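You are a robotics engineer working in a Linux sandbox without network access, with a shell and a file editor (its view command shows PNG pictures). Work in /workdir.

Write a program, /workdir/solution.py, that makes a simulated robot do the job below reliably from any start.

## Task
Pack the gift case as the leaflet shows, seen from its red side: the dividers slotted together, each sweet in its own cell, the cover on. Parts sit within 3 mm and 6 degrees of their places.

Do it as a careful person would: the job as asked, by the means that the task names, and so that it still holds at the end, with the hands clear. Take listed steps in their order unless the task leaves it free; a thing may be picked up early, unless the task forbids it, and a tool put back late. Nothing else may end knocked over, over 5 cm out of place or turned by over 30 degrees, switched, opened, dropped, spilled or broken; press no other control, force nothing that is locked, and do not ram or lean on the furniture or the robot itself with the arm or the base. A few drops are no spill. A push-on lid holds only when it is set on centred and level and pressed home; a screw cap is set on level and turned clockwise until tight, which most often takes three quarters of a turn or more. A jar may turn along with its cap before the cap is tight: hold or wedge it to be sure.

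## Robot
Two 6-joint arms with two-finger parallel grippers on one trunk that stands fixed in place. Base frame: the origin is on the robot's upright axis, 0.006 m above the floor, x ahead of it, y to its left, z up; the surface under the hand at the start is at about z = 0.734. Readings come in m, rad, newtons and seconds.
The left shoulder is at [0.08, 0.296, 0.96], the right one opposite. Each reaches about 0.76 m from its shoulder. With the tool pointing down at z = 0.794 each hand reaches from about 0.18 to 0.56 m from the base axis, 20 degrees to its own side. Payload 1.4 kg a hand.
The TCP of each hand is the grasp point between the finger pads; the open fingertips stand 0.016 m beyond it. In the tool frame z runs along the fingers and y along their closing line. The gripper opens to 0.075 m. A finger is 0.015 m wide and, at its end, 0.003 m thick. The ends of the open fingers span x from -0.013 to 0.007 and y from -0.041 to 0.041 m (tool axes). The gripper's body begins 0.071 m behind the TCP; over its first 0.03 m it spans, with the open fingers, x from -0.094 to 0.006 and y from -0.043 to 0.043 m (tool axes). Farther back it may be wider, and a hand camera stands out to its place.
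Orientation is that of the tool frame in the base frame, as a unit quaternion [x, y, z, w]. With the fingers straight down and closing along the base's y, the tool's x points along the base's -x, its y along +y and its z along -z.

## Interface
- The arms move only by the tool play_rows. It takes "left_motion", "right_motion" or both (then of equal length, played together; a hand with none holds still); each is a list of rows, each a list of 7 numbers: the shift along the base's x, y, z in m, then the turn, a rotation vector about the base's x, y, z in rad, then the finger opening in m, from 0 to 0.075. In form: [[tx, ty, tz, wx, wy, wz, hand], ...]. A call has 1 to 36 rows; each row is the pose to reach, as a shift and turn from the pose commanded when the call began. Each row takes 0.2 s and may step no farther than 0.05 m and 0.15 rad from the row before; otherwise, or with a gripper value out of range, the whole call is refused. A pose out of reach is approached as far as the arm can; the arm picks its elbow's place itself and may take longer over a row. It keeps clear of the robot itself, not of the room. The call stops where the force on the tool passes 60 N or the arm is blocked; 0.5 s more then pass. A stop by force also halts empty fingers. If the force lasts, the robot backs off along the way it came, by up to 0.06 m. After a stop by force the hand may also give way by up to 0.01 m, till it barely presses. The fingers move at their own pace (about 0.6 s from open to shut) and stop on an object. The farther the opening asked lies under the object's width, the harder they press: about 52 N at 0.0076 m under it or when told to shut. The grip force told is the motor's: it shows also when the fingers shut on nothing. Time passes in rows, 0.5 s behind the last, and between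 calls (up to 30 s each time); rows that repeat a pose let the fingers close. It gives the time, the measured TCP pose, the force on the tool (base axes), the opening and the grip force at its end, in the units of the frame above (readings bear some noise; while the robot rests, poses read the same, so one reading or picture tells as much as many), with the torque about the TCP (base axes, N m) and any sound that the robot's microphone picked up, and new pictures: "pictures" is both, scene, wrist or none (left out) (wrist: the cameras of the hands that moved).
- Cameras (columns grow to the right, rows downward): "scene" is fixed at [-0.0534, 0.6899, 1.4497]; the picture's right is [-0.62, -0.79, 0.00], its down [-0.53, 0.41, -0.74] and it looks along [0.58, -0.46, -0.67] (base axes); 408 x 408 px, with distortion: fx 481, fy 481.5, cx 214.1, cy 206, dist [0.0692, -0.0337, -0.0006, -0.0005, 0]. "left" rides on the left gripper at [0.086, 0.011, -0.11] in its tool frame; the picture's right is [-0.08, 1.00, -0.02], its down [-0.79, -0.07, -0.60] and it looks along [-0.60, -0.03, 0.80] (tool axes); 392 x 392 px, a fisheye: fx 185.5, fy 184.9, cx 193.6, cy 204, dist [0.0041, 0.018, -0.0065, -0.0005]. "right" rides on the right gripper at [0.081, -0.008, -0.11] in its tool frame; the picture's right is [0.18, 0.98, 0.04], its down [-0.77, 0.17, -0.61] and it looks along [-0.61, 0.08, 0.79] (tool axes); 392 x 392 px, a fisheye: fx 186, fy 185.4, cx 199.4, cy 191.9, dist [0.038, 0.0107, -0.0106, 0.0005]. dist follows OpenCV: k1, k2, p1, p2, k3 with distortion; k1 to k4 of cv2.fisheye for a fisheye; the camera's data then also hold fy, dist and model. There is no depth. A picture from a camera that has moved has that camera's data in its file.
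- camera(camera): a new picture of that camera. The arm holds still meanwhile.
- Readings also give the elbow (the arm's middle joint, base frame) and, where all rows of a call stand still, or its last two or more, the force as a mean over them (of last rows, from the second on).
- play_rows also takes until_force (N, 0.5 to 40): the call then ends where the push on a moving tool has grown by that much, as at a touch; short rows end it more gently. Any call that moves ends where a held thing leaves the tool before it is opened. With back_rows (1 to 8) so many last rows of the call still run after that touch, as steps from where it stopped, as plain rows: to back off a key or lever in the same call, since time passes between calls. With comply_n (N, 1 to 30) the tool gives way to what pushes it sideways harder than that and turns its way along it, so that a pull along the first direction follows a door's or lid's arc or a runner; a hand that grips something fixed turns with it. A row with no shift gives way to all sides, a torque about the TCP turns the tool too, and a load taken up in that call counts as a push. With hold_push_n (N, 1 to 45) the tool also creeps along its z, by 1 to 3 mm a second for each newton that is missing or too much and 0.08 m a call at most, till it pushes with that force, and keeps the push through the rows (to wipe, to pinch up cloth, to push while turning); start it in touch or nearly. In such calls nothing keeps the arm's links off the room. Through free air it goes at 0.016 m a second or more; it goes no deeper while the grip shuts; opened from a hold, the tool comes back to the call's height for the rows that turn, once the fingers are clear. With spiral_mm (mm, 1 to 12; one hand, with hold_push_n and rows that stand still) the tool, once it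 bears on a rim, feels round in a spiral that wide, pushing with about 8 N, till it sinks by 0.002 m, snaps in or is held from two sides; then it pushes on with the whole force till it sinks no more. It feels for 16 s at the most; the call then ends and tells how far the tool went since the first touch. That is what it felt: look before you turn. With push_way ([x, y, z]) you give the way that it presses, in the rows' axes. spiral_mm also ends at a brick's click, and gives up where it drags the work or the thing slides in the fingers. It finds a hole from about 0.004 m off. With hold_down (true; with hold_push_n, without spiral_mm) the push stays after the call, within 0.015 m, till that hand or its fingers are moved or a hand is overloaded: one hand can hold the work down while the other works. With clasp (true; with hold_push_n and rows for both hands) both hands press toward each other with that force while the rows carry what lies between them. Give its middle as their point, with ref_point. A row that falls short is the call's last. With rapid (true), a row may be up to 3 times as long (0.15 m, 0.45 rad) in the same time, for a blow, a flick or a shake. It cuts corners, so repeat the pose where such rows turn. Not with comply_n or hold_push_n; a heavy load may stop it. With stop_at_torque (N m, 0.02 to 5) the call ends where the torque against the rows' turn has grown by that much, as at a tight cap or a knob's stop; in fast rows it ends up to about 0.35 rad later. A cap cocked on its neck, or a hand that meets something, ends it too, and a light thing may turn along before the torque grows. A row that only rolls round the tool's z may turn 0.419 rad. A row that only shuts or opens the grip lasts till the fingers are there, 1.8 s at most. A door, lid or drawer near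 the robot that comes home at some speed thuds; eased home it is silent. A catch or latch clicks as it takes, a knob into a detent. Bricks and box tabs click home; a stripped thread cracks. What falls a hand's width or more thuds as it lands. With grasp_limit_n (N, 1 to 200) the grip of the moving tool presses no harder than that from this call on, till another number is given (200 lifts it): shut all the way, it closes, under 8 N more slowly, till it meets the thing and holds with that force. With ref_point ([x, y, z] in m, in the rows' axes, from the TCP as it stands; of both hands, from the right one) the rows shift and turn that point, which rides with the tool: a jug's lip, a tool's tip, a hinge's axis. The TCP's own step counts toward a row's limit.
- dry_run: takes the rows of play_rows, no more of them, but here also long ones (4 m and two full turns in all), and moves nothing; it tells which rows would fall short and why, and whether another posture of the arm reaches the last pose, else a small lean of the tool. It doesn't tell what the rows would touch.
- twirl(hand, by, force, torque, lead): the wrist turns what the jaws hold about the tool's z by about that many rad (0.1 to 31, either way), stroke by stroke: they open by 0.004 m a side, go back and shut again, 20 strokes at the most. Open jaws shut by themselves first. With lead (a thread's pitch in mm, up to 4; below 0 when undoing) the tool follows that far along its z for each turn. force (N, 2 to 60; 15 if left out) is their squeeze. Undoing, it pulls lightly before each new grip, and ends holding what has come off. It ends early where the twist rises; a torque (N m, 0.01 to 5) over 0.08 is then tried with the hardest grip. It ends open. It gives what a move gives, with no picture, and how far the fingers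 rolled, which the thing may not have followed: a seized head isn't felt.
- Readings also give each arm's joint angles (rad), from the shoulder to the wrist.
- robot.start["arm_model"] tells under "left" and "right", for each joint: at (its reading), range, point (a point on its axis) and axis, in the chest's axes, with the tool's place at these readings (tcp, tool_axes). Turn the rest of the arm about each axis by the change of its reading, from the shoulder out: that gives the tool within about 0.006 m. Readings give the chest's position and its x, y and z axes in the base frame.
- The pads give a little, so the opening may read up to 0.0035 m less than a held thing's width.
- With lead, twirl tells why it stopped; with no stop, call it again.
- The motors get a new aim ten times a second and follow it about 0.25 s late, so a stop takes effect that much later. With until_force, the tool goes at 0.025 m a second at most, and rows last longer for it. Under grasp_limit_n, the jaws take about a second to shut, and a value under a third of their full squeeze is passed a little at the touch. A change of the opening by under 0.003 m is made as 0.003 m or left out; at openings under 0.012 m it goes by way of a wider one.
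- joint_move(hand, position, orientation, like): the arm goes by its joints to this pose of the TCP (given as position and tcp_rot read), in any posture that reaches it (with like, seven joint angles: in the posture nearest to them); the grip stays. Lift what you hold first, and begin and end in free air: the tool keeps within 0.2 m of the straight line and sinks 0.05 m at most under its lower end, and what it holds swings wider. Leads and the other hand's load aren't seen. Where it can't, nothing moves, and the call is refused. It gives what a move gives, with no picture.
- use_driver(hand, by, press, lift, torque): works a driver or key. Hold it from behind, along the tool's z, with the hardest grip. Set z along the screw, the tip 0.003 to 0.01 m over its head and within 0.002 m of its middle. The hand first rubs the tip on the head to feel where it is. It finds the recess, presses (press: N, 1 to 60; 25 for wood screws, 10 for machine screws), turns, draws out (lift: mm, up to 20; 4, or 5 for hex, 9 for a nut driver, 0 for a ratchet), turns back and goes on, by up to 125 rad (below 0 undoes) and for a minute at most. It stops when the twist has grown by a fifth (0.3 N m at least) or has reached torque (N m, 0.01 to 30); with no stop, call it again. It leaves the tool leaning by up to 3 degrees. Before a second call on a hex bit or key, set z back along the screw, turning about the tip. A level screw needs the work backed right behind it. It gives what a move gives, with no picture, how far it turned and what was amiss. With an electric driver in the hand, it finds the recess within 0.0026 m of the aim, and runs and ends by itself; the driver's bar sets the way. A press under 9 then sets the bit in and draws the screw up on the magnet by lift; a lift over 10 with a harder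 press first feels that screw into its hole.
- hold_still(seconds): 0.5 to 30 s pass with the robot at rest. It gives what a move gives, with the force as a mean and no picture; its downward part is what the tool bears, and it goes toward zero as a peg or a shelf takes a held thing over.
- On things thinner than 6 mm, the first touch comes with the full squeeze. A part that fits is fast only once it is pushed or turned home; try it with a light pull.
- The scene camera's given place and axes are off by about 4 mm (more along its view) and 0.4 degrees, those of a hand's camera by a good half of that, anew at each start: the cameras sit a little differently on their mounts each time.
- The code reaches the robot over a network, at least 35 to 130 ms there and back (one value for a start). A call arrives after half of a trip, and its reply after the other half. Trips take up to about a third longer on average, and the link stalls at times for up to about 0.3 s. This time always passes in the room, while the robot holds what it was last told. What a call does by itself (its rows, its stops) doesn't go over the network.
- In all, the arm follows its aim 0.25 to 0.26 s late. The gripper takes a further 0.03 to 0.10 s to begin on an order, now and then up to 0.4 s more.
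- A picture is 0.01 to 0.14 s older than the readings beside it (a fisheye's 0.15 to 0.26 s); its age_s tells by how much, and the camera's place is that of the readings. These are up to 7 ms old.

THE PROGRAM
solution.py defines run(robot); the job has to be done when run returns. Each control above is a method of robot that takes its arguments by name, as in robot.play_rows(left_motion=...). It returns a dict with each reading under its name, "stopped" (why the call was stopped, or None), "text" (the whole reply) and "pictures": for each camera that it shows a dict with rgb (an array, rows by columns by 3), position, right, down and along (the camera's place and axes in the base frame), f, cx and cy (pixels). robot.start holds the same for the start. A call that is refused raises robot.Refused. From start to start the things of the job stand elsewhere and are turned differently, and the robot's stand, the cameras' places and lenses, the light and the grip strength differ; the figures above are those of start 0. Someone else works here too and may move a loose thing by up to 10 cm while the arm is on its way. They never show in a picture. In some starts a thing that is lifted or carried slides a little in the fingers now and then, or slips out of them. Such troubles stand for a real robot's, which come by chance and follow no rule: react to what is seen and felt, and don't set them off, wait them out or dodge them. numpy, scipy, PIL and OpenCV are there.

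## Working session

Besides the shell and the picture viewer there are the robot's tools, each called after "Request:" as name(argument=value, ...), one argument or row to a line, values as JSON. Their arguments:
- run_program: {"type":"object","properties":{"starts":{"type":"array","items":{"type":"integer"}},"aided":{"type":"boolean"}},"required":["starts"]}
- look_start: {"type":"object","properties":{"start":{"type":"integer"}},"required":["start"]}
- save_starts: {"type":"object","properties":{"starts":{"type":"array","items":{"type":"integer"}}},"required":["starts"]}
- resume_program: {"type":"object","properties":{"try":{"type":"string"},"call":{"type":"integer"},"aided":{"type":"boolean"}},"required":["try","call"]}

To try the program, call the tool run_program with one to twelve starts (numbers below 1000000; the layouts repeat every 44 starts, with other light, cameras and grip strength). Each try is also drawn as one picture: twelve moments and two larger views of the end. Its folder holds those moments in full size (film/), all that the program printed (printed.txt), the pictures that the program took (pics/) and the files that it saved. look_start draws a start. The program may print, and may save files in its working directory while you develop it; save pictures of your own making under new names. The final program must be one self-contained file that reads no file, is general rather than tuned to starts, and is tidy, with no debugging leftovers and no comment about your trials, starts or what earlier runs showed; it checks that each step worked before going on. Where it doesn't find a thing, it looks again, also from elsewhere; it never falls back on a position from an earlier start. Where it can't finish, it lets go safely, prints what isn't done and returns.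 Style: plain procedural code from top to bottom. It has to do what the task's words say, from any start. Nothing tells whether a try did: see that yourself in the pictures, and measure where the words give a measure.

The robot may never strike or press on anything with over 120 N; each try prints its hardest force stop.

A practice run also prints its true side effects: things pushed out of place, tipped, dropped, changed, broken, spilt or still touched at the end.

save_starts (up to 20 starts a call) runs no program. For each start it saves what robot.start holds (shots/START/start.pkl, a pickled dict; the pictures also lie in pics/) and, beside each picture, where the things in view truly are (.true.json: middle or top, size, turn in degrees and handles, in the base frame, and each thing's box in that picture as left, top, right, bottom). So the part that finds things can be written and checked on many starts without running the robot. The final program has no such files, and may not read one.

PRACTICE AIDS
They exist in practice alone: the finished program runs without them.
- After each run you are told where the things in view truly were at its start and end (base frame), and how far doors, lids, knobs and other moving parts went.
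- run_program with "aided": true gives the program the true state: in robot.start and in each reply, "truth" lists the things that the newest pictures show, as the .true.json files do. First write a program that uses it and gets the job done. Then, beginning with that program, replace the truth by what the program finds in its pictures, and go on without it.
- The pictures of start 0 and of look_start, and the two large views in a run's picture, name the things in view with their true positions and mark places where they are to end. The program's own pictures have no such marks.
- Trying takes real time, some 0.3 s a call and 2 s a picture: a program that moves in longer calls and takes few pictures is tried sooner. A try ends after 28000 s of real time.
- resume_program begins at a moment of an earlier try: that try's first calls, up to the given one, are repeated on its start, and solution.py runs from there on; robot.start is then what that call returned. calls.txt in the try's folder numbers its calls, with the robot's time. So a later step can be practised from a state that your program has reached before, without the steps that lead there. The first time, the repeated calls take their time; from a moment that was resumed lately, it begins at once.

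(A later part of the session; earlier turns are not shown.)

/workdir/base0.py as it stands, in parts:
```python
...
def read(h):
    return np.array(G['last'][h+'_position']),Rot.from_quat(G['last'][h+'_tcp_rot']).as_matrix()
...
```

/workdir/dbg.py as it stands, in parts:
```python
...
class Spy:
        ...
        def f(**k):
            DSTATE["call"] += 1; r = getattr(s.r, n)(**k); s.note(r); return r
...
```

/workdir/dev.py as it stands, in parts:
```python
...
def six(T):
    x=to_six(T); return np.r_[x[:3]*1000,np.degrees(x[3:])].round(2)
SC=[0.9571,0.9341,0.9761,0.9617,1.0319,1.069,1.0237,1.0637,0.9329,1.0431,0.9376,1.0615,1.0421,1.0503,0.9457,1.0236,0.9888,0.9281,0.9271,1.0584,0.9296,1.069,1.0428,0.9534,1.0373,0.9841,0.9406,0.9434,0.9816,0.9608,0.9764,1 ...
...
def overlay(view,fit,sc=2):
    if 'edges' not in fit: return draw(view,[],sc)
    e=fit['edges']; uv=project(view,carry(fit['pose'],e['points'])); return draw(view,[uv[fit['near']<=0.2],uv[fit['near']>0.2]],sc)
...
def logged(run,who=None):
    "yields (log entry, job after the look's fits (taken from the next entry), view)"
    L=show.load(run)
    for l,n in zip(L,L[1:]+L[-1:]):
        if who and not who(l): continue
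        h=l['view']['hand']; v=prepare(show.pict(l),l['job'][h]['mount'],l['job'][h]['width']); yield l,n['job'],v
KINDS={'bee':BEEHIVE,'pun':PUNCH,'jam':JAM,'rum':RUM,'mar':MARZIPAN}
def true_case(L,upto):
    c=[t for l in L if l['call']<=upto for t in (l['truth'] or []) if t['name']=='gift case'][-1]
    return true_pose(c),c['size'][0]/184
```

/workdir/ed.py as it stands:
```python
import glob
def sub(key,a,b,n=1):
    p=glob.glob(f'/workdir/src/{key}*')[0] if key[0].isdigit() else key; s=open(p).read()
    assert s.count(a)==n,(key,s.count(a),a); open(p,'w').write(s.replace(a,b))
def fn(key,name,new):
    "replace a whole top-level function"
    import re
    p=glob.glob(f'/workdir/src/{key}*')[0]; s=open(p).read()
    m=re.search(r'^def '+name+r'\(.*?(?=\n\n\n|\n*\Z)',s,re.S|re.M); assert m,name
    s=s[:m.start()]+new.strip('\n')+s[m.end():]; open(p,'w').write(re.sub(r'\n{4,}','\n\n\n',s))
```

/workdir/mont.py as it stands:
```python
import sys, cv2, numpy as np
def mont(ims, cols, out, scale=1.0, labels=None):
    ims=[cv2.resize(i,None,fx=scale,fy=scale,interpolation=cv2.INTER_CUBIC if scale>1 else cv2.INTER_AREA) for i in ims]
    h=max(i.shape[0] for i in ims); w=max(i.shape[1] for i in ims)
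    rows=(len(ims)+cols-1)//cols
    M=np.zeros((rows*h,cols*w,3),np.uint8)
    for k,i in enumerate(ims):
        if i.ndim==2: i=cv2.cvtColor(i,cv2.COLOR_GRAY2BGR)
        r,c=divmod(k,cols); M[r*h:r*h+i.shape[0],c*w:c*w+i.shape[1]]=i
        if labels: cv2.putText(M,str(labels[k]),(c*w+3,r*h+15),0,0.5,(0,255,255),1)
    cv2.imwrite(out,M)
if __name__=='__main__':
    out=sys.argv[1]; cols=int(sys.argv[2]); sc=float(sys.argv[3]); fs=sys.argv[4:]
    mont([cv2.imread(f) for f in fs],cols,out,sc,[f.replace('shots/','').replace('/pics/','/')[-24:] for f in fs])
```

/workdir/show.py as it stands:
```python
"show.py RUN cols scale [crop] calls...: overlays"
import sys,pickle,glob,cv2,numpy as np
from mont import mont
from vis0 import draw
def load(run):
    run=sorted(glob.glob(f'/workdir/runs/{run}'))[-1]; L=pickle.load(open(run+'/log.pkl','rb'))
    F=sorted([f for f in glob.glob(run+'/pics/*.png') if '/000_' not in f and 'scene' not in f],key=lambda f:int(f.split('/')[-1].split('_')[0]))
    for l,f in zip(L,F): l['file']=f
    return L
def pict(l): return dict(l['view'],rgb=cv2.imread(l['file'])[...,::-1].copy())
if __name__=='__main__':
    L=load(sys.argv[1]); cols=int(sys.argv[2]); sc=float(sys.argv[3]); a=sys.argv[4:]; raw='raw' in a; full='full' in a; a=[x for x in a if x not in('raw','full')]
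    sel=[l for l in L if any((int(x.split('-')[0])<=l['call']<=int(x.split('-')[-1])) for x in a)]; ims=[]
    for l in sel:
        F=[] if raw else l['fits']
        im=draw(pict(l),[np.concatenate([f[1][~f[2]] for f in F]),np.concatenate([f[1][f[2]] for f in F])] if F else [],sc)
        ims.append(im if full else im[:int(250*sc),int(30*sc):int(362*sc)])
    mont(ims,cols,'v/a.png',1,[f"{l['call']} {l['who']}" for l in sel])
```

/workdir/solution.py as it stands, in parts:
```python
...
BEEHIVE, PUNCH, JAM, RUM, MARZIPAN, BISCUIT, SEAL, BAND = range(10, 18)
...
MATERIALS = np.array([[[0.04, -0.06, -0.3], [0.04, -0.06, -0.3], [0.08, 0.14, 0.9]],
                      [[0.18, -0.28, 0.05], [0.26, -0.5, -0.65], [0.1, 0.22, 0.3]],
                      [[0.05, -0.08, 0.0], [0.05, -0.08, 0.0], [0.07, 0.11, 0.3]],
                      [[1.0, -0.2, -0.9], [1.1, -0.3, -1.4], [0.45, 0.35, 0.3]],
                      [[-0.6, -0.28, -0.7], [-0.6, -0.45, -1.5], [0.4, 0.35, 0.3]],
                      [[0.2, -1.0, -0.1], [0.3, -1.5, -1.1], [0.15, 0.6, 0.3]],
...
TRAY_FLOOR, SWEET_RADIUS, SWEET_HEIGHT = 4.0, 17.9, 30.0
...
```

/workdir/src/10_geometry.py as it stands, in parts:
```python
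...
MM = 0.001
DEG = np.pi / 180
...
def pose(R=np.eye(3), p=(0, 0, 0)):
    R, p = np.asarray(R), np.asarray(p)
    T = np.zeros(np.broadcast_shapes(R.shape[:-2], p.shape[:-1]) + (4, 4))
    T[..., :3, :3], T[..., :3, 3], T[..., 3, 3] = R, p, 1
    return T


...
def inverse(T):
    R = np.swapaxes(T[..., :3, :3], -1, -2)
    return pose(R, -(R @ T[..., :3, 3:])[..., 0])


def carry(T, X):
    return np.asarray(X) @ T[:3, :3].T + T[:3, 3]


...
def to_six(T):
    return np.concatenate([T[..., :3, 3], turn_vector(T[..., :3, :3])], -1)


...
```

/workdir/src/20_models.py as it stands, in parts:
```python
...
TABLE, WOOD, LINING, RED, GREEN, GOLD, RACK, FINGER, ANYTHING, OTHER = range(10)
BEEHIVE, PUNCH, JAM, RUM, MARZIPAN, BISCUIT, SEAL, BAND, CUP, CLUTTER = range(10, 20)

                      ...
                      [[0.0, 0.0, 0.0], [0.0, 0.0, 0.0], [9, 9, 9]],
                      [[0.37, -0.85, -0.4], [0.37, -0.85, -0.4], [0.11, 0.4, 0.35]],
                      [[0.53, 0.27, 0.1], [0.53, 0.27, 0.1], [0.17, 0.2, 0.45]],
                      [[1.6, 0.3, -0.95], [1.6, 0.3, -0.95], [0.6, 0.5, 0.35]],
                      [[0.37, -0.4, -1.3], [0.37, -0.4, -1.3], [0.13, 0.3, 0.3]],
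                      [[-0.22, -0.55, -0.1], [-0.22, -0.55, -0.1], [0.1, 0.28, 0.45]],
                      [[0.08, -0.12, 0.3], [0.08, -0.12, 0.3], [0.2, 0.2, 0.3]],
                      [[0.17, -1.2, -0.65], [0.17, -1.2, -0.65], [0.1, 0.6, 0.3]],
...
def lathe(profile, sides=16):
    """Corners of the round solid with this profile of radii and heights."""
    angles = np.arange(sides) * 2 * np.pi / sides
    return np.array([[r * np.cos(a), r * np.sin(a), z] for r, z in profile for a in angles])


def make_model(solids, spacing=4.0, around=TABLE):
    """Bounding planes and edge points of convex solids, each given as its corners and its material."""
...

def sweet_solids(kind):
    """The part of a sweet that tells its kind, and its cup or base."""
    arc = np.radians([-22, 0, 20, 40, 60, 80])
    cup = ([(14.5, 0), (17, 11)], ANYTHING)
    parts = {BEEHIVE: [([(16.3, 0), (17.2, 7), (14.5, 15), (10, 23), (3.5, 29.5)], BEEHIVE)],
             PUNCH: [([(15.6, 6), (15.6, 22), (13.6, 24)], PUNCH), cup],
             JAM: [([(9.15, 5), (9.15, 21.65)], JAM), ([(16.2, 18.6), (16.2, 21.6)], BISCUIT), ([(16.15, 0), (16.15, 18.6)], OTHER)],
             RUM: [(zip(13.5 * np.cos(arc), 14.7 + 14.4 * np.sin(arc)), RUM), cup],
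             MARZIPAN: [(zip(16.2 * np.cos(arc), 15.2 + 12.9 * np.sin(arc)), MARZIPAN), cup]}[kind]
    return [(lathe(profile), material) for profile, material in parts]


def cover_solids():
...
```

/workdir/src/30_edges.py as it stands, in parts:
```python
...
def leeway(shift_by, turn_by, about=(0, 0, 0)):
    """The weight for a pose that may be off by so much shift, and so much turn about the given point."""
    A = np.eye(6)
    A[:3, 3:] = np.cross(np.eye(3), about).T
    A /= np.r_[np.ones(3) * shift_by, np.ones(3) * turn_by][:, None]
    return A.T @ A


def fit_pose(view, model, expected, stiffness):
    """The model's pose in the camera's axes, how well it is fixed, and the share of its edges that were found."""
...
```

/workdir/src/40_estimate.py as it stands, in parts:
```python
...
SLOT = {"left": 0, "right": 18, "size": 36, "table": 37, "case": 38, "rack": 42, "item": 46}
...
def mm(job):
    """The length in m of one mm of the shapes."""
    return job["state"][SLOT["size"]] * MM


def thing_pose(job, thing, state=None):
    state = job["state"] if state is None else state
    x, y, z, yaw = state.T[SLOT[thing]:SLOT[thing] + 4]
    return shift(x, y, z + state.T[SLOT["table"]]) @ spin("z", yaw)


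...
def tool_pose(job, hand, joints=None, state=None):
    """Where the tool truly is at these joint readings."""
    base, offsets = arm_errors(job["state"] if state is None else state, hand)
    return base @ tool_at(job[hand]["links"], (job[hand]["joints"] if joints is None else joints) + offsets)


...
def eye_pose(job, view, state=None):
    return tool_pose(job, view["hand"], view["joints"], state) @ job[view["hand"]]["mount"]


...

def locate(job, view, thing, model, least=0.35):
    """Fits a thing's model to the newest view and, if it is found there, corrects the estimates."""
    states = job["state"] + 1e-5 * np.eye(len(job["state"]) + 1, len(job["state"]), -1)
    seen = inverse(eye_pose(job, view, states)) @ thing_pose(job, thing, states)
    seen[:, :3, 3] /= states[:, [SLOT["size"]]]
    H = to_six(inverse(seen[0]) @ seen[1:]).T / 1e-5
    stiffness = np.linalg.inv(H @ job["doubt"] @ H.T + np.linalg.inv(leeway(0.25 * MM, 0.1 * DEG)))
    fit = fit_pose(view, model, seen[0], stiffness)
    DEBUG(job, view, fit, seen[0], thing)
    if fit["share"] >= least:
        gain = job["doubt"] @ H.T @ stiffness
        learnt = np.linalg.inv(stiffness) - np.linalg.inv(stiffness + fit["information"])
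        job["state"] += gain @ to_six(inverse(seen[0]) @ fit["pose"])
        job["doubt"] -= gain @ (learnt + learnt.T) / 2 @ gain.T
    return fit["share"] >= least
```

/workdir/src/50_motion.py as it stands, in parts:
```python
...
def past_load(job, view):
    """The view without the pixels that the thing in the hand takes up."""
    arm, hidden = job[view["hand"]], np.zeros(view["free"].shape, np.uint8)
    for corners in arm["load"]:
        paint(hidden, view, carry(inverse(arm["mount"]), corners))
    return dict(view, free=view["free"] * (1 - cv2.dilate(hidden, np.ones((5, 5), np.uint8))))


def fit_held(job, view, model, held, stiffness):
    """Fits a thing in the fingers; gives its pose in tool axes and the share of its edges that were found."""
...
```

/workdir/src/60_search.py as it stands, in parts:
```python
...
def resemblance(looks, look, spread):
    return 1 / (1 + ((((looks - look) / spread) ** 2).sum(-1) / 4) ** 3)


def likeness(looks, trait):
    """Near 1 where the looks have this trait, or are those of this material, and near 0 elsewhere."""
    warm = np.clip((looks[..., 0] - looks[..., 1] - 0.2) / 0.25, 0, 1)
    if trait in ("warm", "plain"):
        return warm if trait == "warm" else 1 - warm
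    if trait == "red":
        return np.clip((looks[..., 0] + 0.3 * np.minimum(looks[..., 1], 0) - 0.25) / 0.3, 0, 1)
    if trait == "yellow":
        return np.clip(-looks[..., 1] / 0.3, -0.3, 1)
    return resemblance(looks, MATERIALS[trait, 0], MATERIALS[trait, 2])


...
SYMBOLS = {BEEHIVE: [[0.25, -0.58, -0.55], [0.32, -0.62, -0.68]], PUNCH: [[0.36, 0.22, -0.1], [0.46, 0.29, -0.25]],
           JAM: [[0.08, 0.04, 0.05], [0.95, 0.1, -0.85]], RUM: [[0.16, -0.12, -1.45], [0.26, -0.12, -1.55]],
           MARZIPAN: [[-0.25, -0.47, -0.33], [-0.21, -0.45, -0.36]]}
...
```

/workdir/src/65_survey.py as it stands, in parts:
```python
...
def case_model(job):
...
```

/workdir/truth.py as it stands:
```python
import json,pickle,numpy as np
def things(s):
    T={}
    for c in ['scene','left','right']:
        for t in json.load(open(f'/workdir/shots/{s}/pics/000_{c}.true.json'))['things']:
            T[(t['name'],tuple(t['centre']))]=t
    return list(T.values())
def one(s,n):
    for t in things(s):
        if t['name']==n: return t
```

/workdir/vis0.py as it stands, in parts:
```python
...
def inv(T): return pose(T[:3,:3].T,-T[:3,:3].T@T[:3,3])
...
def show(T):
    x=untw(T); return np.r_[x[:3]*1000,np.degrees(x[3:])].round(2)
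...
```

```bash
cd /workdir && python3 - <<'E'
from ed import *
sub('20','BEEHIVE, PUNCH, JAM, RUM, MARZIPAN, BISCUIT, SEAL, BAND, CUP, CLUTTER = range(10, 20)','BEEHIVE, PUNCH, JAM, RUM, MARZIPAN, BISCUIT, SEAL, BAND, CUP, CLUTTER = range(10, 20)')
fn('20','sweet_solids','''
def sweet_solids(kind):
    """The part of a sweet that tells its kind, and its cup or base."""
    arc = np.radians([-25, 0, 20, 40, 60, 80])
    parts = {BEEHIVE: [([(17.8, 0), (17.5, 5), (15.6, 12), (11.8, 20), (7, 26), (3.5, 29.1)], BEEHIVE)],
             PUNCH: [([(15.6, 10), (15.6, 22), (14.1, 23.5)], PUNCH), ([(14.8, 0), (16.8, 10.7)], CUP)],
             JAM: [([(9.15, 15), (9.15, 21.5)], JAM), ([(17.05, 10.2), (17.05, 13)], JAM),
                   ([(16.2, 0), (17, 3), (17, 18.45), (15.95, 21.45)], CUP)],
             RUM: [(zip(13.6 * np.cos(arc), 14.8 + 14.3 * np.sin(arc)), RUM), ([(15, 0), (17.05, 13.8)], CUP)],
             MARZIPAN: [(zip(16.3 * np.cos(arc), 13.65 + 15.4 * np.sin(arc)), MARZIPAN), ([(15, 0), (17.9, 10.5)], CUP)]}[kind]
    return [(lathe(profile), material) for profile, material in parts]
''')
sub('20','''                      [[0.37, -0.85, -0.4], [0.37, -0.85, -0.4], [0.11, 0.4, 0.35]],
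                      [[0.53, 0.27, 0.1], [0.53, 0.27, 0.1], [0.17, 0.2, 0.45]],
                      [[1.6, 0.3, -0.95], [1.6, 0.3, -0.95], [0.6, 0.5, 0.35]],
                      [[0.37, -0.4, -1.3], [0.37, -0.4, -1.3], [0.13, 0.3, 0.3]],
                      [[-0.22, -0.55, -0.1], [-0.22, -0.55, -0.1], [0.1, 0.28, 0.45]],
''','''                      [[0.37, -0.85, -0.4], [0.37, -0.85, -0.4], [0.27, 1.0, 0.35]],
                      [[0.53, 0.27, 0.1], [0.53, 0.27, 0.1], [0.42, 0.5, 0.45]],
                      [[1.6, 0.3, -0.95], [1.6, 0.3, -0.95], [0.6, 0.5, 0.35]],
                      [[0.37, -0.4, -1.3], [0.37, -0.4, -1.3], [0.32, 0.75, 0.3]],
                      [[-0.22, -0.55, -0.1], [-0.22, -0.55, -0.1], [0.25, 0.7, 0.45]],
''')
sub('60','''    return resemblance(looks, MATERIALS[trait, 0], MATERIALS[trait, 2])
''','''    narrowing = [0.4, 0.4, 1] if trait in (BEEHIVE, PUNCH, RUM, MARZIPAN) else 1
    return resemblance(looks, MATERIALS[trait, 0], MATERIALS[trait, 2] * narrowing)
''')
fn('40','locate','''
def locate(job, view, thing, model, least=0.35):
    """Fits a thing's model to the newest view and, if it is found there, corrects the estimates."""
    states = job["state"] + 1e-5 * np.eye(len(job["state"]) + 1, len(job["state"]), -1)
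    seen = inverse(eye_pose(job, view, states)) @ thing_pose(job, thing, states)
    seen[:, :3, 3] /= states[:, [SLOT["size"]]]
    H = to_six(inverse(seen[0]) @ seen[1:]).T / 1e-5
    stiffness, loose = (np.linalg.inv(H @ job["doubt"] @ H.T + np.linalg.inv(leeway(*slack)))
                        for slack in ((0.25 * MM, 0.1 * DEG), (1.2 * MM, 0.3 * DEG)))
    fit = fit_pose(view, model, seen[0], loose)
    DEBUG(job, view, fit, seen[0], thing)
    if fit["share"] >= least:
        gain, left = job["doubt"] @ H.T @ stiffness, np.linalg.inv(stiffness + fit["information"])
        learnt = np.linalg.inv(stiffness) - left
        job["state"] += gain @ left @ (loose + fit["information"]) @ to_six(inverse(seen[0]) @ fit["pose"])
        job["doubt"] -= gain @ (learnt + learnt.T) / 2 @ gain.T
    return fit["share"] >= least
''')
E
cat > t11.py <<'E'
exec(open('dev.py').read())
import copy
F={}
def DEBUG(job,*a):
    if len(a)==4 and isinstance(a[1],dict): F[a[3]]=a[1]
MOD={k:make_model(sweet_solids(k),3,CLUTTER) for k in SYMBOLS}
for run in sys.argv[1:]:
    L=show.load(run); s=SC[int(run.split('start')[1])%44]*MM
    for l,_,v in logged(run,lambda l:l['who']=='watch_sweet'):
        O={f[0]:f for f in l['fits']}; W,_=true_case(L,l['call']); job=copy.deepcopy(l['job']); h=v['hand']
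        if 'held' not in O or 'case' not in O: continue
        old=(inverse(O['case'][3])@O['held'][3])[:3,3]/MM
        t=min([t for t in l['truth'] if t['name'][:3] in KINDS],key=lambda t:np.linalg.norm(carry(inverse(W),t['centre'])/s-old))
        tr=carry(inverse(W),[*t['centre'][:2],t['foot_top_z'][0]])/s
        held=job[h]['mount']@pose(O['held'][4][:3,:3],O['held'][4][:3,3]*mm(job)/MM)
        held,share=fit_held(job,v,MOD[KINDS[t['name'][:3]]],held,leeway(np.array([4,0.5,3])*MM,np.array([0.2,0.2,0.01])*DEG))
        job[h]["load"] = [carry(held, lathe([(SWEET_RADIUS, 0), (SWEET_RADIUS, SWEET_HEIGHT)], 8) * mm(job))]
        locate(job, past_load(job, v), "case", case_model(job))
        est=(inverse(thing_pose(job,'case'))@tool_pose(job,h)@held)[:3,3]/mm(job)
        sd=np.sqrt(np.diag(np.linalg.inv(F['held']['information'][:3,:3])))/MM
        print(run[-2:],l['call'],h[0],t['name'][:3],round(np.degrees(np.arccos(-tool_pose(job,h)[2,2]))),'old',(old-tr).round(1),'new',(est-tr).round(1),sd.round(1),t['tilt'],round(share,2),round(F['case']['share'],2))
E
python3 t11.py 014_start20 014_start24 014_start30
```

```text
20 155 r jam 36 old [1.  0.3 0.6] new [ 0.7  0.2 -0.1] [1.5 0.4 0.5] 1 0.74 0.72
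20 159 r jam 36 old [0.5 0.7 0.7] new [-2.5  0.5  1.2] [1.4 0.3 0.5] 0 0.86 0.7
20 179 r jam 12 old [-2.8 -0.2  2.3] new [-0.7 -0.1  0.3] [0.8 0.2 0.8] 1 0.91 0.75
20 182 r jam 12 old [-2.1  0.2  2.9] new [-0.2  0.5  1.1] [0.8 0.2 0.8] 1 0.91 0.77
20 205 r jam 11 old [-1.3 -0.1  1.7] new [-0.5 -0.   0.5] [0.9 0.2 0.8] 0 0.96 0.78
20 207 r jam 12 old [-1.6  0.1  1.4] new [-0.9  0.1  0.3] [0.8 0.2 0.8] 0 0.96 0.75
20 234 l pun 28 old [-2.2  4.   0.8] new [ 0.5  1.2 -0.5] [1.6 0.5 0.9] 1 0.73 0.44
20 236 l pun 28 old [-3.1  3.6  1. ] new [ 1.1 -0.2 -1.1] [1.7 0.6 0.9] 0 0.67 0.46
20 296 r pun 20 old [ 1.5 -1.2  1.5] new [ 1.1 -0.9 -1.3] [1.6 0.4 1.2] 0 0.73 0.64
20 298 r pun 20 old [ 1.7 -1.5  1.4] new [ 1.  -1.6 -1.6] [2.  0.6 1.4] 0 0.67 0.61
20 327 r pun 17 old [-4.8  0.6  6.7] new [-7.2  0.4  8.3] [1.5 0.4 1.3] 8 0.59 0.66
20 330 r pun 17 old [-4.9  0.7  6.6] new [2.7 0.1 1.9] [1.6 0.4 1.4] 8 0.71 0.64
20 358 r pun 25 old [-2.8 -0.2  0.7] new [ 3.2  0.5 -2. ] [1.8 0.5 1.2] 1 0.64 0.68
20 361 r pun 25 old [-2.8 -0.4  0.5] new [ 3.8  1.  -2.4] [1.7 0.3 1.2] 1 0.81 0.67
20 383 r pun 20 old [-1.2 -0.6 -0.8] new [ 3.7 -0.4 -3.2] [1.9 0.8 1.3] 0 0.67 0.71
20 385 r pun 20 old [-1.5  0.3 -1. ] new [ 3.7  0.3 -3.4] [1.8 0.7 1.2] 0 0.67 0.68
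20 418 l bee 24 old [-0.6  4.1  0.8] new [1.7 4.1 0.4] [1.  0.2 0.6] 1 0.98 0.27
20 421 l bee 25 old [-0.4  4.1  0.6] new [0.7 0.1 0.6] [1.  0.2 0.6] 1 0.98 0.41
20 462 l pun 28 old [-1.6  1.3  0.5] new [ 1.3 -1.2 -0.8] [1.7 0.7 1. ] 1 0.79 0.46
20 465 l pun 28 old [-1.   2.3 -0.1] new [ 1.7 -0.1 -1.2] [1.7 0.7 1. ] 1 0.75 0.4
20 506 r pun 4 old [0.  0.4 2.7] new [-1.5  0.5  4.9] [1.2 0.5 1.3] 1 0.76 0.56
20 509 r pun 4 old [-1.1 -0.4  1.6] new [ 1.9 -0.2 -0.9] [1.5 0.7 1.7] 1 0.65 0.57
20 531 l mar 20 old [-0.9  1.6  1.5] new [1.2 0.8 0.4] [1.4 0.4 1. ] 1 0.66 0.44
20 535 l mar 20 old [-0.4  2.6  3. ] new [ 2.1  0.2 -1.5] [1.3 0.4 1. ] 1 0.71 0.42
20 566 r mar 9 old [-1.2  1.3  0.4] new [ 3.5  1.8 -2.9] [1.2 0.4 1.2] 1 0.93 0.65
20 569 r mar 8 old [-1.7  0.7  0.9] new [ 2.7  1.2 -2. ] [1.2 0.4 1.2] 0 0.89 0.58
24 245 l jam 43 old [ 0.2 -0.8  0.1] new [ 1.3 -1.6 -1.3] [1.2 0.3 0.4] 0 0.79 0.58
24 247 l jam 44 old [-0.4 -0.7  1.8] new [-0.1 -1.  -0. ] [1.1 0.3 0.3] 1 0.87 0.53
24 273 r pun 36 old [ 3.4  0.6 -1. ] new [ 2.9  0.4 -0.8] [1.6 0.5 0.7] 1 0.88 0.61
24 275 r pun 36 old [ 3.8  1.1 -1.2] new [ 3.9  0.9 -1. ] [1.6 0.7 0.7] 1 0.71 0.56
24 296 r pun 16 old [-0.6  1.   0.2] new [ 1.7  3.4 -1.9] [1.2 0.4 1. ] 1 0.72 0.7
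24 299 r pun 16 old [-0.7  0.7  0.5] new [ 0.6  2.8 -1. ] [1.1 0.4 1. ] 1 0.92 0.67
24 320 r pun 20 old [ 0.5  1.  -0. ] new [ 2.   2.7 -1.3] [1.2 0.4 0.9] 1 0.79 0.66
24 323 r pun 20 old [ 0.8  0.9 -0.3] new [ 2.1  2.7 -1.5] [1.2 0.4 0.9] 0 0.82 0.68
24 346 l bee 28 old [0.5 1.5 0.4] new [0.2 1.9 0.8] [0.7 0.2 0.4] 0 0.98 0.58
24 351 l bee 28 old [0.4 1.2 0.7] new [0.3 1.4 0.9] [0.7 0.2 0.4] 0 1.0 0.55
24 379 l pun 32 old [-0.7  1.9 -0.6] new [0.  1.  1.3] [1.7 0.7 0.9] 0 0.57 0.58
24 382 l pun 32 old [-1.6  1.8 -0.6] new [-1.   0.9  2.1] [1.6 0.7 0.8] 0 0.67 0.56
24 404 r pun 8 old [ 2.1 -0.2 -0.3] new [ 4.   0.  -2.7] [1.  0.4 1.1] 1 0.83 0.71
24 407 r pun 8 old [ 1.2  0.2 -0.3] new [ 2.2 -0.1 -1.6] [1.  0.4 1.1] 0 0.76 0.7
24 428 r mar 32 old [ 2.6 -0.7 -0.1] new [ 2.4 -0.3 -1.3] [1.  0.3 0.5] 1 0.95 0.62
24 431 r mar 32 old [ 2.3 -0.9 -1.1] new [ 3.8 -0.9 -2.2] [1.1 0.3 0.5] 0 0.92 0.6
24 453 r mar 4 old [ 0.2 -0.4  1. ] new [ 1.9 -0.4 -0.5] [0.8 0.3 1. ] 0 1.0 0.67
24 456 r mar 4 old [-0.3  0.   1.5] new [ 1.  -0.  -0.2] [0.8 0.3 1. ] 0 1.0 0.64
24 485 r rum 24 old [ 0.8 -0.9  0.4] new [-0.1 -1.9  0.9] [0.9 0.2 0.6] 0 0.86 0.7
24 488 r rum 24 old [ 0.5 -1.1  1.2] new [-0.2 -2.   1.8] [0.9 0.2 0.6] 0 0.94 0.7
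24 515 l bee 24 old [ 0.2 -0.4  2.9] new [ 0.3 -0.2  3.3] [0.7 0.2 0.5] 0 1.0 0.5
24 518 l bee 24 old [-0.9 -0.5  1.6] new [-0.7 -0.1  1.8] [0.7 0.2 0.5] 0 1.0 0.49
24 543 l bee 24 old [ 0.2 -0.8  1.6] new [-0.3 -0.2  2.1] [0.7 0.2 0.5] 0 1.0 0.38
24 547 l bee 24 old [ 0.2 -0.5  0.6] new [-0.4  0.2  1.3] [0.7 0.2 0.5] 0 0.98 0.44
24 577 l bee 24 old [ 1.6 -3.2 -1.2] new [-0.9 -0.5  0.7] [0.7 0.2 0.5] 0 1.0 0.42
24 580 l bee 24 old [ 2.  -2.9 -1.3] new [-0.4 -0.5  0.5] [0.7 0.2 0.5] 1 1.0 0.42
24 614 l bee 24 old [-0.7 -0.2 -0. ] new [-0.8 -0.3  0.2] [0.7 0.2 0.5] 0 1.0 0.4
24 616 l bee 24 old [-0.9 -0.  -0.1] new [-0.4 -1.2 -0.1] [0.7 0.2 0.5] 0 1.0 0.43
24 652 l rum 24 old [-0.2 -1.3  0.8] new [-2.2  1.1  2.2] [0.8 0.2 0.5] 0 0.85 0.51
24 657 l rum 24 old [-0.6 -0.7  1. ] new [-2.3  1.   2.1] [0.9 0.2 0.6] 0 0.8 0.53
24 679 l rum 16 old [-0.2 -0.3  0.3] new [-0.9  0.5  0.9] [0.8 0.2 0.7] 0 0.84 0.48
24 682 l rum 16 old [-1.3  0.5  0.5] new [-1.8  0.8  0.9] [0.8 0.2 0.7] 0 0.84 0.5
24 709 l jam 21 old [-1.4  0.8  1.6] new [-1.9 -1.1  1.8] [0.7 0.2 0.5] 0 0.89 0.38
24 714 l jam 20 old [-0.8  0.8  1.2] new [-1.7 -0.8  2.4] [0.6 0.2 0.5] 0 0.99 0.39
30 154 r jam 20 old [-0.6  0.7  1.1] new [-0.1  0.5  0.5] [0.7 0.2 0.6] 1 0.76 0.9
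30 157 r jam 20 old [-0.3  0.7  1. ] new [0.7 0.6 0.4] [0.8 0.2 0.6] 1 0.7 0.92
30 179 r pun 28 old [-1.5  0.5 -0.5] new [ 2.   0.6 -1.6] [1.3 0.4 0.7] 0 0.96 0.92
30 182 r pun 28 old [-1.4  0.3  0.3] new [-0.5  0.2  0.2] [1.4 0.5 0.8] 0 0.75 0.91
30 205 r bee 32 old [-1.8 -0.   0.4] new [-0.4  0.2  0.3] [1.  0.2 0.4] 1 0.95 0.88
30 208 r bee 32 old [-1.1 -0.1 -0.3] new [ 0.5  0.1 -0.4] [1.  0.2 0.4] 0 0.98 0.86
30 234 r pun 44 old [-2.2 -1.3 -0.3] new [-1.7 -0.5  0.3] [1.6 0.4 0.5] 1 0.82 0.64
30 236 r pun 44 old [-1.4 -0.9 -0.5] new [ 0.7 -0.6 -0.1] [1.8 0.7 0.5] 1 0.61 0.65
30 254 r pun 12 old [-0.2 -0.4 -0.9] new [0.3 0.2 1.2] [1.2 0.4 1.2] 0 0.62 0.69
30 258 r pun 12 old [-0.4 -1.2 -1.5] new [ 3.7 -0.9 -4.2] [1.1 0.4 1.1] 0 0.75 0.68
30 282 l mar 48 old [ 1.  -2.6  0.1] new [ 4.2 -4.5 -0.9] [1.3 0.3 0.2] 0 1.0 0.71
30 285 l mar 48 old [ 0.1 -2.1  0.5] new [ 3.1 -3.7 -0.3] [1.3 0.3 0.2] 0 1.0 0.65
30 314 l rum 40 old [-0.2 -1.9  1.2] new [-1.5  1.7  1. ] [1.1 0.2 0.3] 0 0.89 0.51
30 317 l rum 40 old [-0.8 -0.8  0.9] new [-2.1 -0.3  1.2] [1.2 0.2 0.4] 0 0.84 0.34
30 346 r bee 36 old [ 1.9  0.3 -0.2] new [-0.7  0.5  0.8] [1.  0.2 0.4] 0 0.86 0.9
30 348 r bee 36 old [ 1.6 -0.2 -0.6] new [ 0.  -0.2 -0.1] [1.  0.2 0.4] 0 0.88 0.92
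30 371 l rum 36 old [-1.2 -0.4  1.8] new [-2.8  0.9  2.2] [1.1 0.2 0.4] 1 0.92 0.68
30 374 l rum 37 old [-1.1 -1.2  1.8] new [-2.5  0.2  2.1] [1.  0.2 0.4] 1 0.9 0.6
30 397 r rum 8 old [ 0.5 -1.3  0.3] new [-0.4 -1.2  0.8] [0.8 0.2 0.8] 0 0.87 0.85
30 400 r rum 8 old [-0.8 -0.4  0.6] new [-1.  -0.4  0.6] [0.8 0.2 0.8] 0 0.81 0.84
30 432 l jam 28 old [ 0.1 -3.5  1.1] new [-1.7 -1.6  2.1] [0.9 0.2 0.5] 0 0.89 0.54
30 434 l jam 28 old [ 0.4 -4.2  2.2] new [-1.7 -1.9  3.1] [1.  0.2 0.6] 0 0.77 0.56
```

```bash
cd /workdir && cat > t12.py <<'E'
exec(open('dev.py').read())
import copy
F={}
def DEBUG(job,*a):
    if len(a)==4 and isinstance(a[1],dict): F[a[3]]=a[1]; print(a[3],round(a[1]['share'],2),len(a[1].get('near',[])),six(inverse(a[2])@a[1]['pose']))
ims=[]
for a in sys.argv[1:]:
    run,calls=a.split(':'); calls=[int(c) for c in calls.split(',')]
    for l,nj,v in logged(run,lambda l:l['call'] in calls):
        job=copy.deepcopy(l['job']); h=v['hand']; job[h]['load']=nj[h]['load'] or job[h]['load']
        locate(job, past_load(job, v), "case", case_model(job)); ims.append(overlay(v,F['case'],2)[:560,40:740])
mont(ims,2,'v/a.png',1)
E
python3 t12.py 014_start20:418,234 014_start24:709 014_start30:317
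```

```text
case 0.52 617 [ 1.04  3.54  1.66 -0.6   0.28  0.29]
case 0.45 703 [ 1.24  4.   -0.56  0.15  0.01 -0.11]
case 0.38 447 [-1.18  2.77 -1.56 -0.07  0.51  0.15]
case 0.34 451 [-0.01 -0.66 -0.25  0.12 -0.12 -0.02]
```

View /workdir/v/a.png

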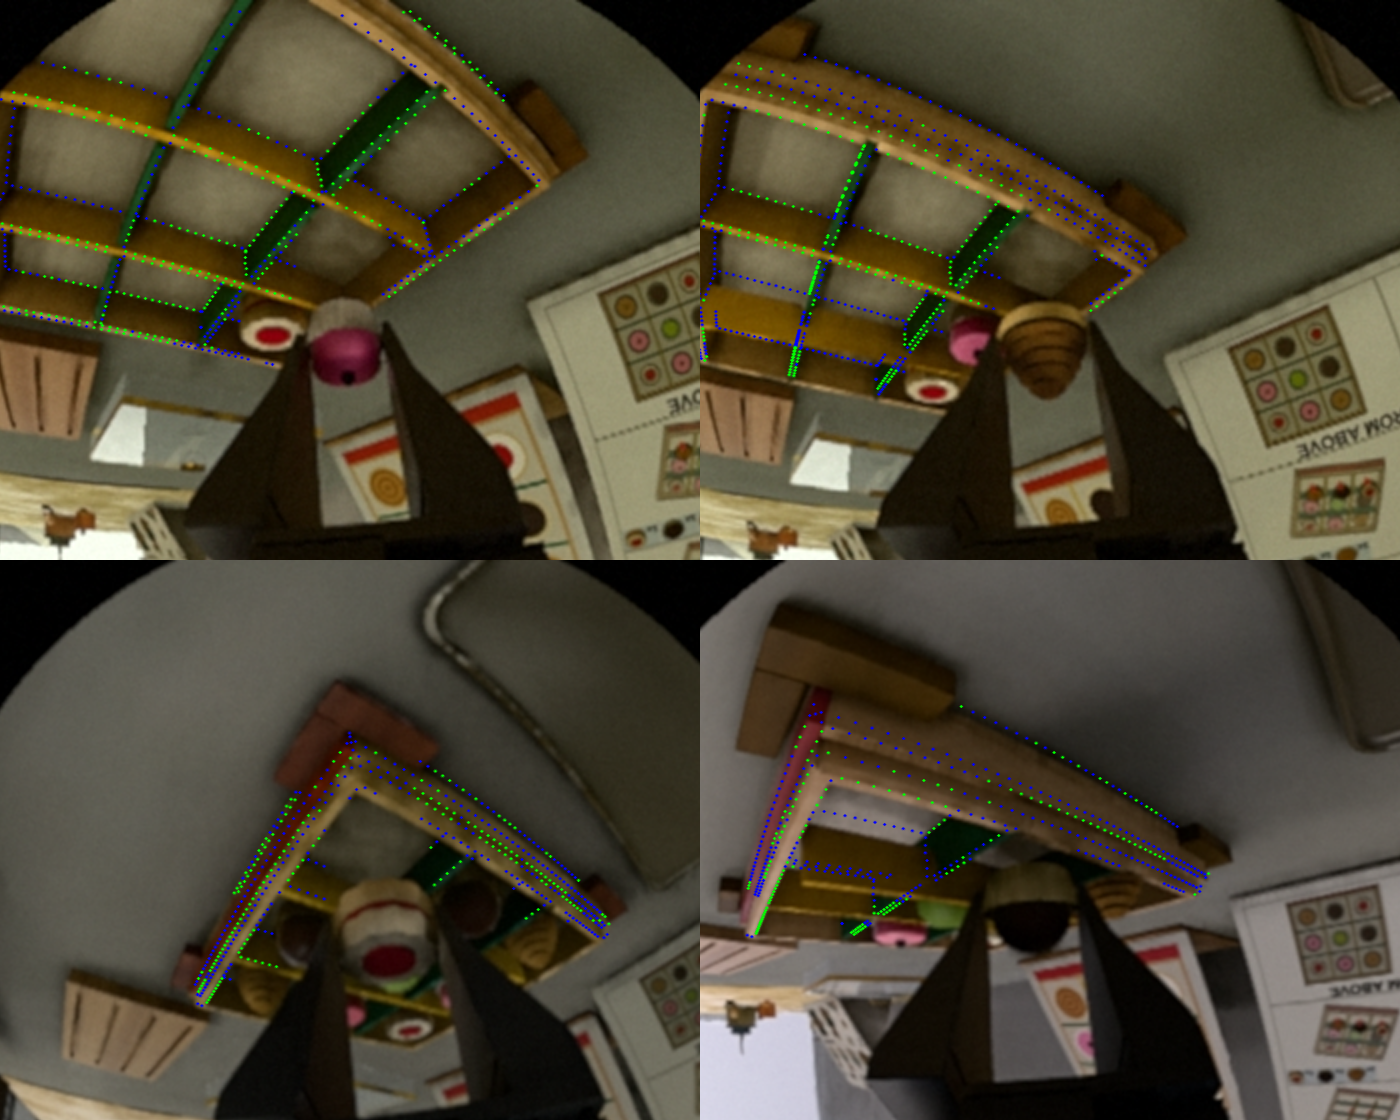

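```bash
cd /workdir && ls runs | tr '\n' ' '; echo; grep -H "left the tool\|slip\|thud" runs/*/dbg.txt | sed -E 's/lag.*F/F/' | cut -c1-230; ls runs/014_start24; cat runs/014_start24/printed.txt | head; tail -3 runs/014_start24/calls.txt | cut -c1-200
```

```text
002_start1 005_start24 006_start24 007_start0 007_start14 007_start20 007_start23 007_start27 007_start7 008_start24 009_start24 010_start24 011_start20 011_start24 011_start36 011_start7 012_start20 012_start24 012_start36 012_start7 013_start20 013_start24 013_start30 013_start7 014_start20 014_start24 014_start30 014_start7 015_start20 015_start21 
runs/015_start20/dbg.txt:[103]   mv l glide<run [447.6 175.2 782.1] F [2.1, -0.7, -1.6] w 0.0165 0 stopped in row 6 (left hand): the held thing left the tool; the commanded pose is now the measured one stopped in row 6 (left hand)
runs/015_start20/dbg.txt:[104] result 10 19 24 [ 0.44  0.34 -0.  ] 28.5 0.0263 5.1  0.0165 0 stopped in row 6 (left hand): the held thing left the tool; the commanded pose is now the measured one stopped in row 6 (left hand): the 
runs/015_start20/dbg.txt:[302]   mv l glide<run [388.8 255.7 775.5] F [-1.5, -0.5, -2.0] w 0.0171 0 stopped in row 4 (left hand): the held thing left the tool; the commanded pose is now the measured one stopped in row 4 (left hand
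runs/015_start20/dbg.txt:[303] result 13 19 24 [-0.54 -0.38 -0.4 ] 30.1 0.0277 3.3  0.0171 0 stopped in row 4 (left hand): the held thing left the tool; the commanded pose is now the measured one stopped in row 4 (left hand): the 
runs/015_start21/dbg.txt:[93]   mv l glide<run [394.2 315.8 796. ] F [1.5, -0.1, 0.2] w 0 44.6 stopped in row 4 (left hand): the held thing left the tool; the commanded pose is now the measured one stopped in row 4 (left hand): th
runs/015_start21/dbg.txt:[94] result 10 19 24 [-0.71 -0.23 -0.07] 27.1 0.0289 2.6  0 44.6 stopped in row 4 (left hand): the held thing left the tool; the commanded pose is now the measured one stopped in row 4 (left hand): the hel
runs/015_start21/dbg.txt:[159]   mv l glide<run [332.5 227.9 797.4] F [-1.1, -0.2, -0.1] w 0 21.5 stopped in row 4 (left hand): the held thing left the tool; the commanded pose is now the measured one stopped in row 4 (left hand):
runs/015_start21/dbg.txt:[160] result 11 19 24 [-0.81  0.19  0.15] 28.1 0.0299 1.8  0 21.5 stopped in row 4 (left hand): the held thing left the tool; the commanded pose is now the measured one stopped in row 4 (left hand): the he
runs/015_start21/dbg.txt:[285]   mv l glide<run [450.3 168.1 793.9] F [2.9, -1.0, -0.9] w 0.0051 0 stopped in row 5 (left hand): the held thing left the tool; the commanded pose is now the measured one stopped in row 5 (left hand)
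runs/015_start21/dbg.txt:[286] result 13 16 24 [0.4  0.76 0.08] 33.8 0.036 3.5  0.0051 0 stopped in row 5 (left hand): the held thing left the tool; the commanded pose is now the measured one stopped in row 5 (left hand): the held
runs/015_start21/dbg.txt:[303]   mv l glide<run [480.2 158.5 796.3] F [4.2, -1.5, -1.6] w 0.0065 0 stopped in row 4 (left hand): the held thing left the tool; the commanded pose is now the measured one stopped in row 4 (left hand)
runs/015_start21/dbg.txt:[304] result 13 19 24 [ 0.46 -0.11  0.35] 31.2 0.0333 1.6  0.0065 0 stopped in row 4 (left hand): the held thing left the tool; the commanded pose is now the measured one stopped in row 4 (left hand): the 
calls.txt
dbg.txt
film
film.png
log.pkl
mov.pkl
pics
printed.txt
solution.py
776 1339.1 s play_rows
777 1339.2 s camera
778 1345.7 s play_rows
```

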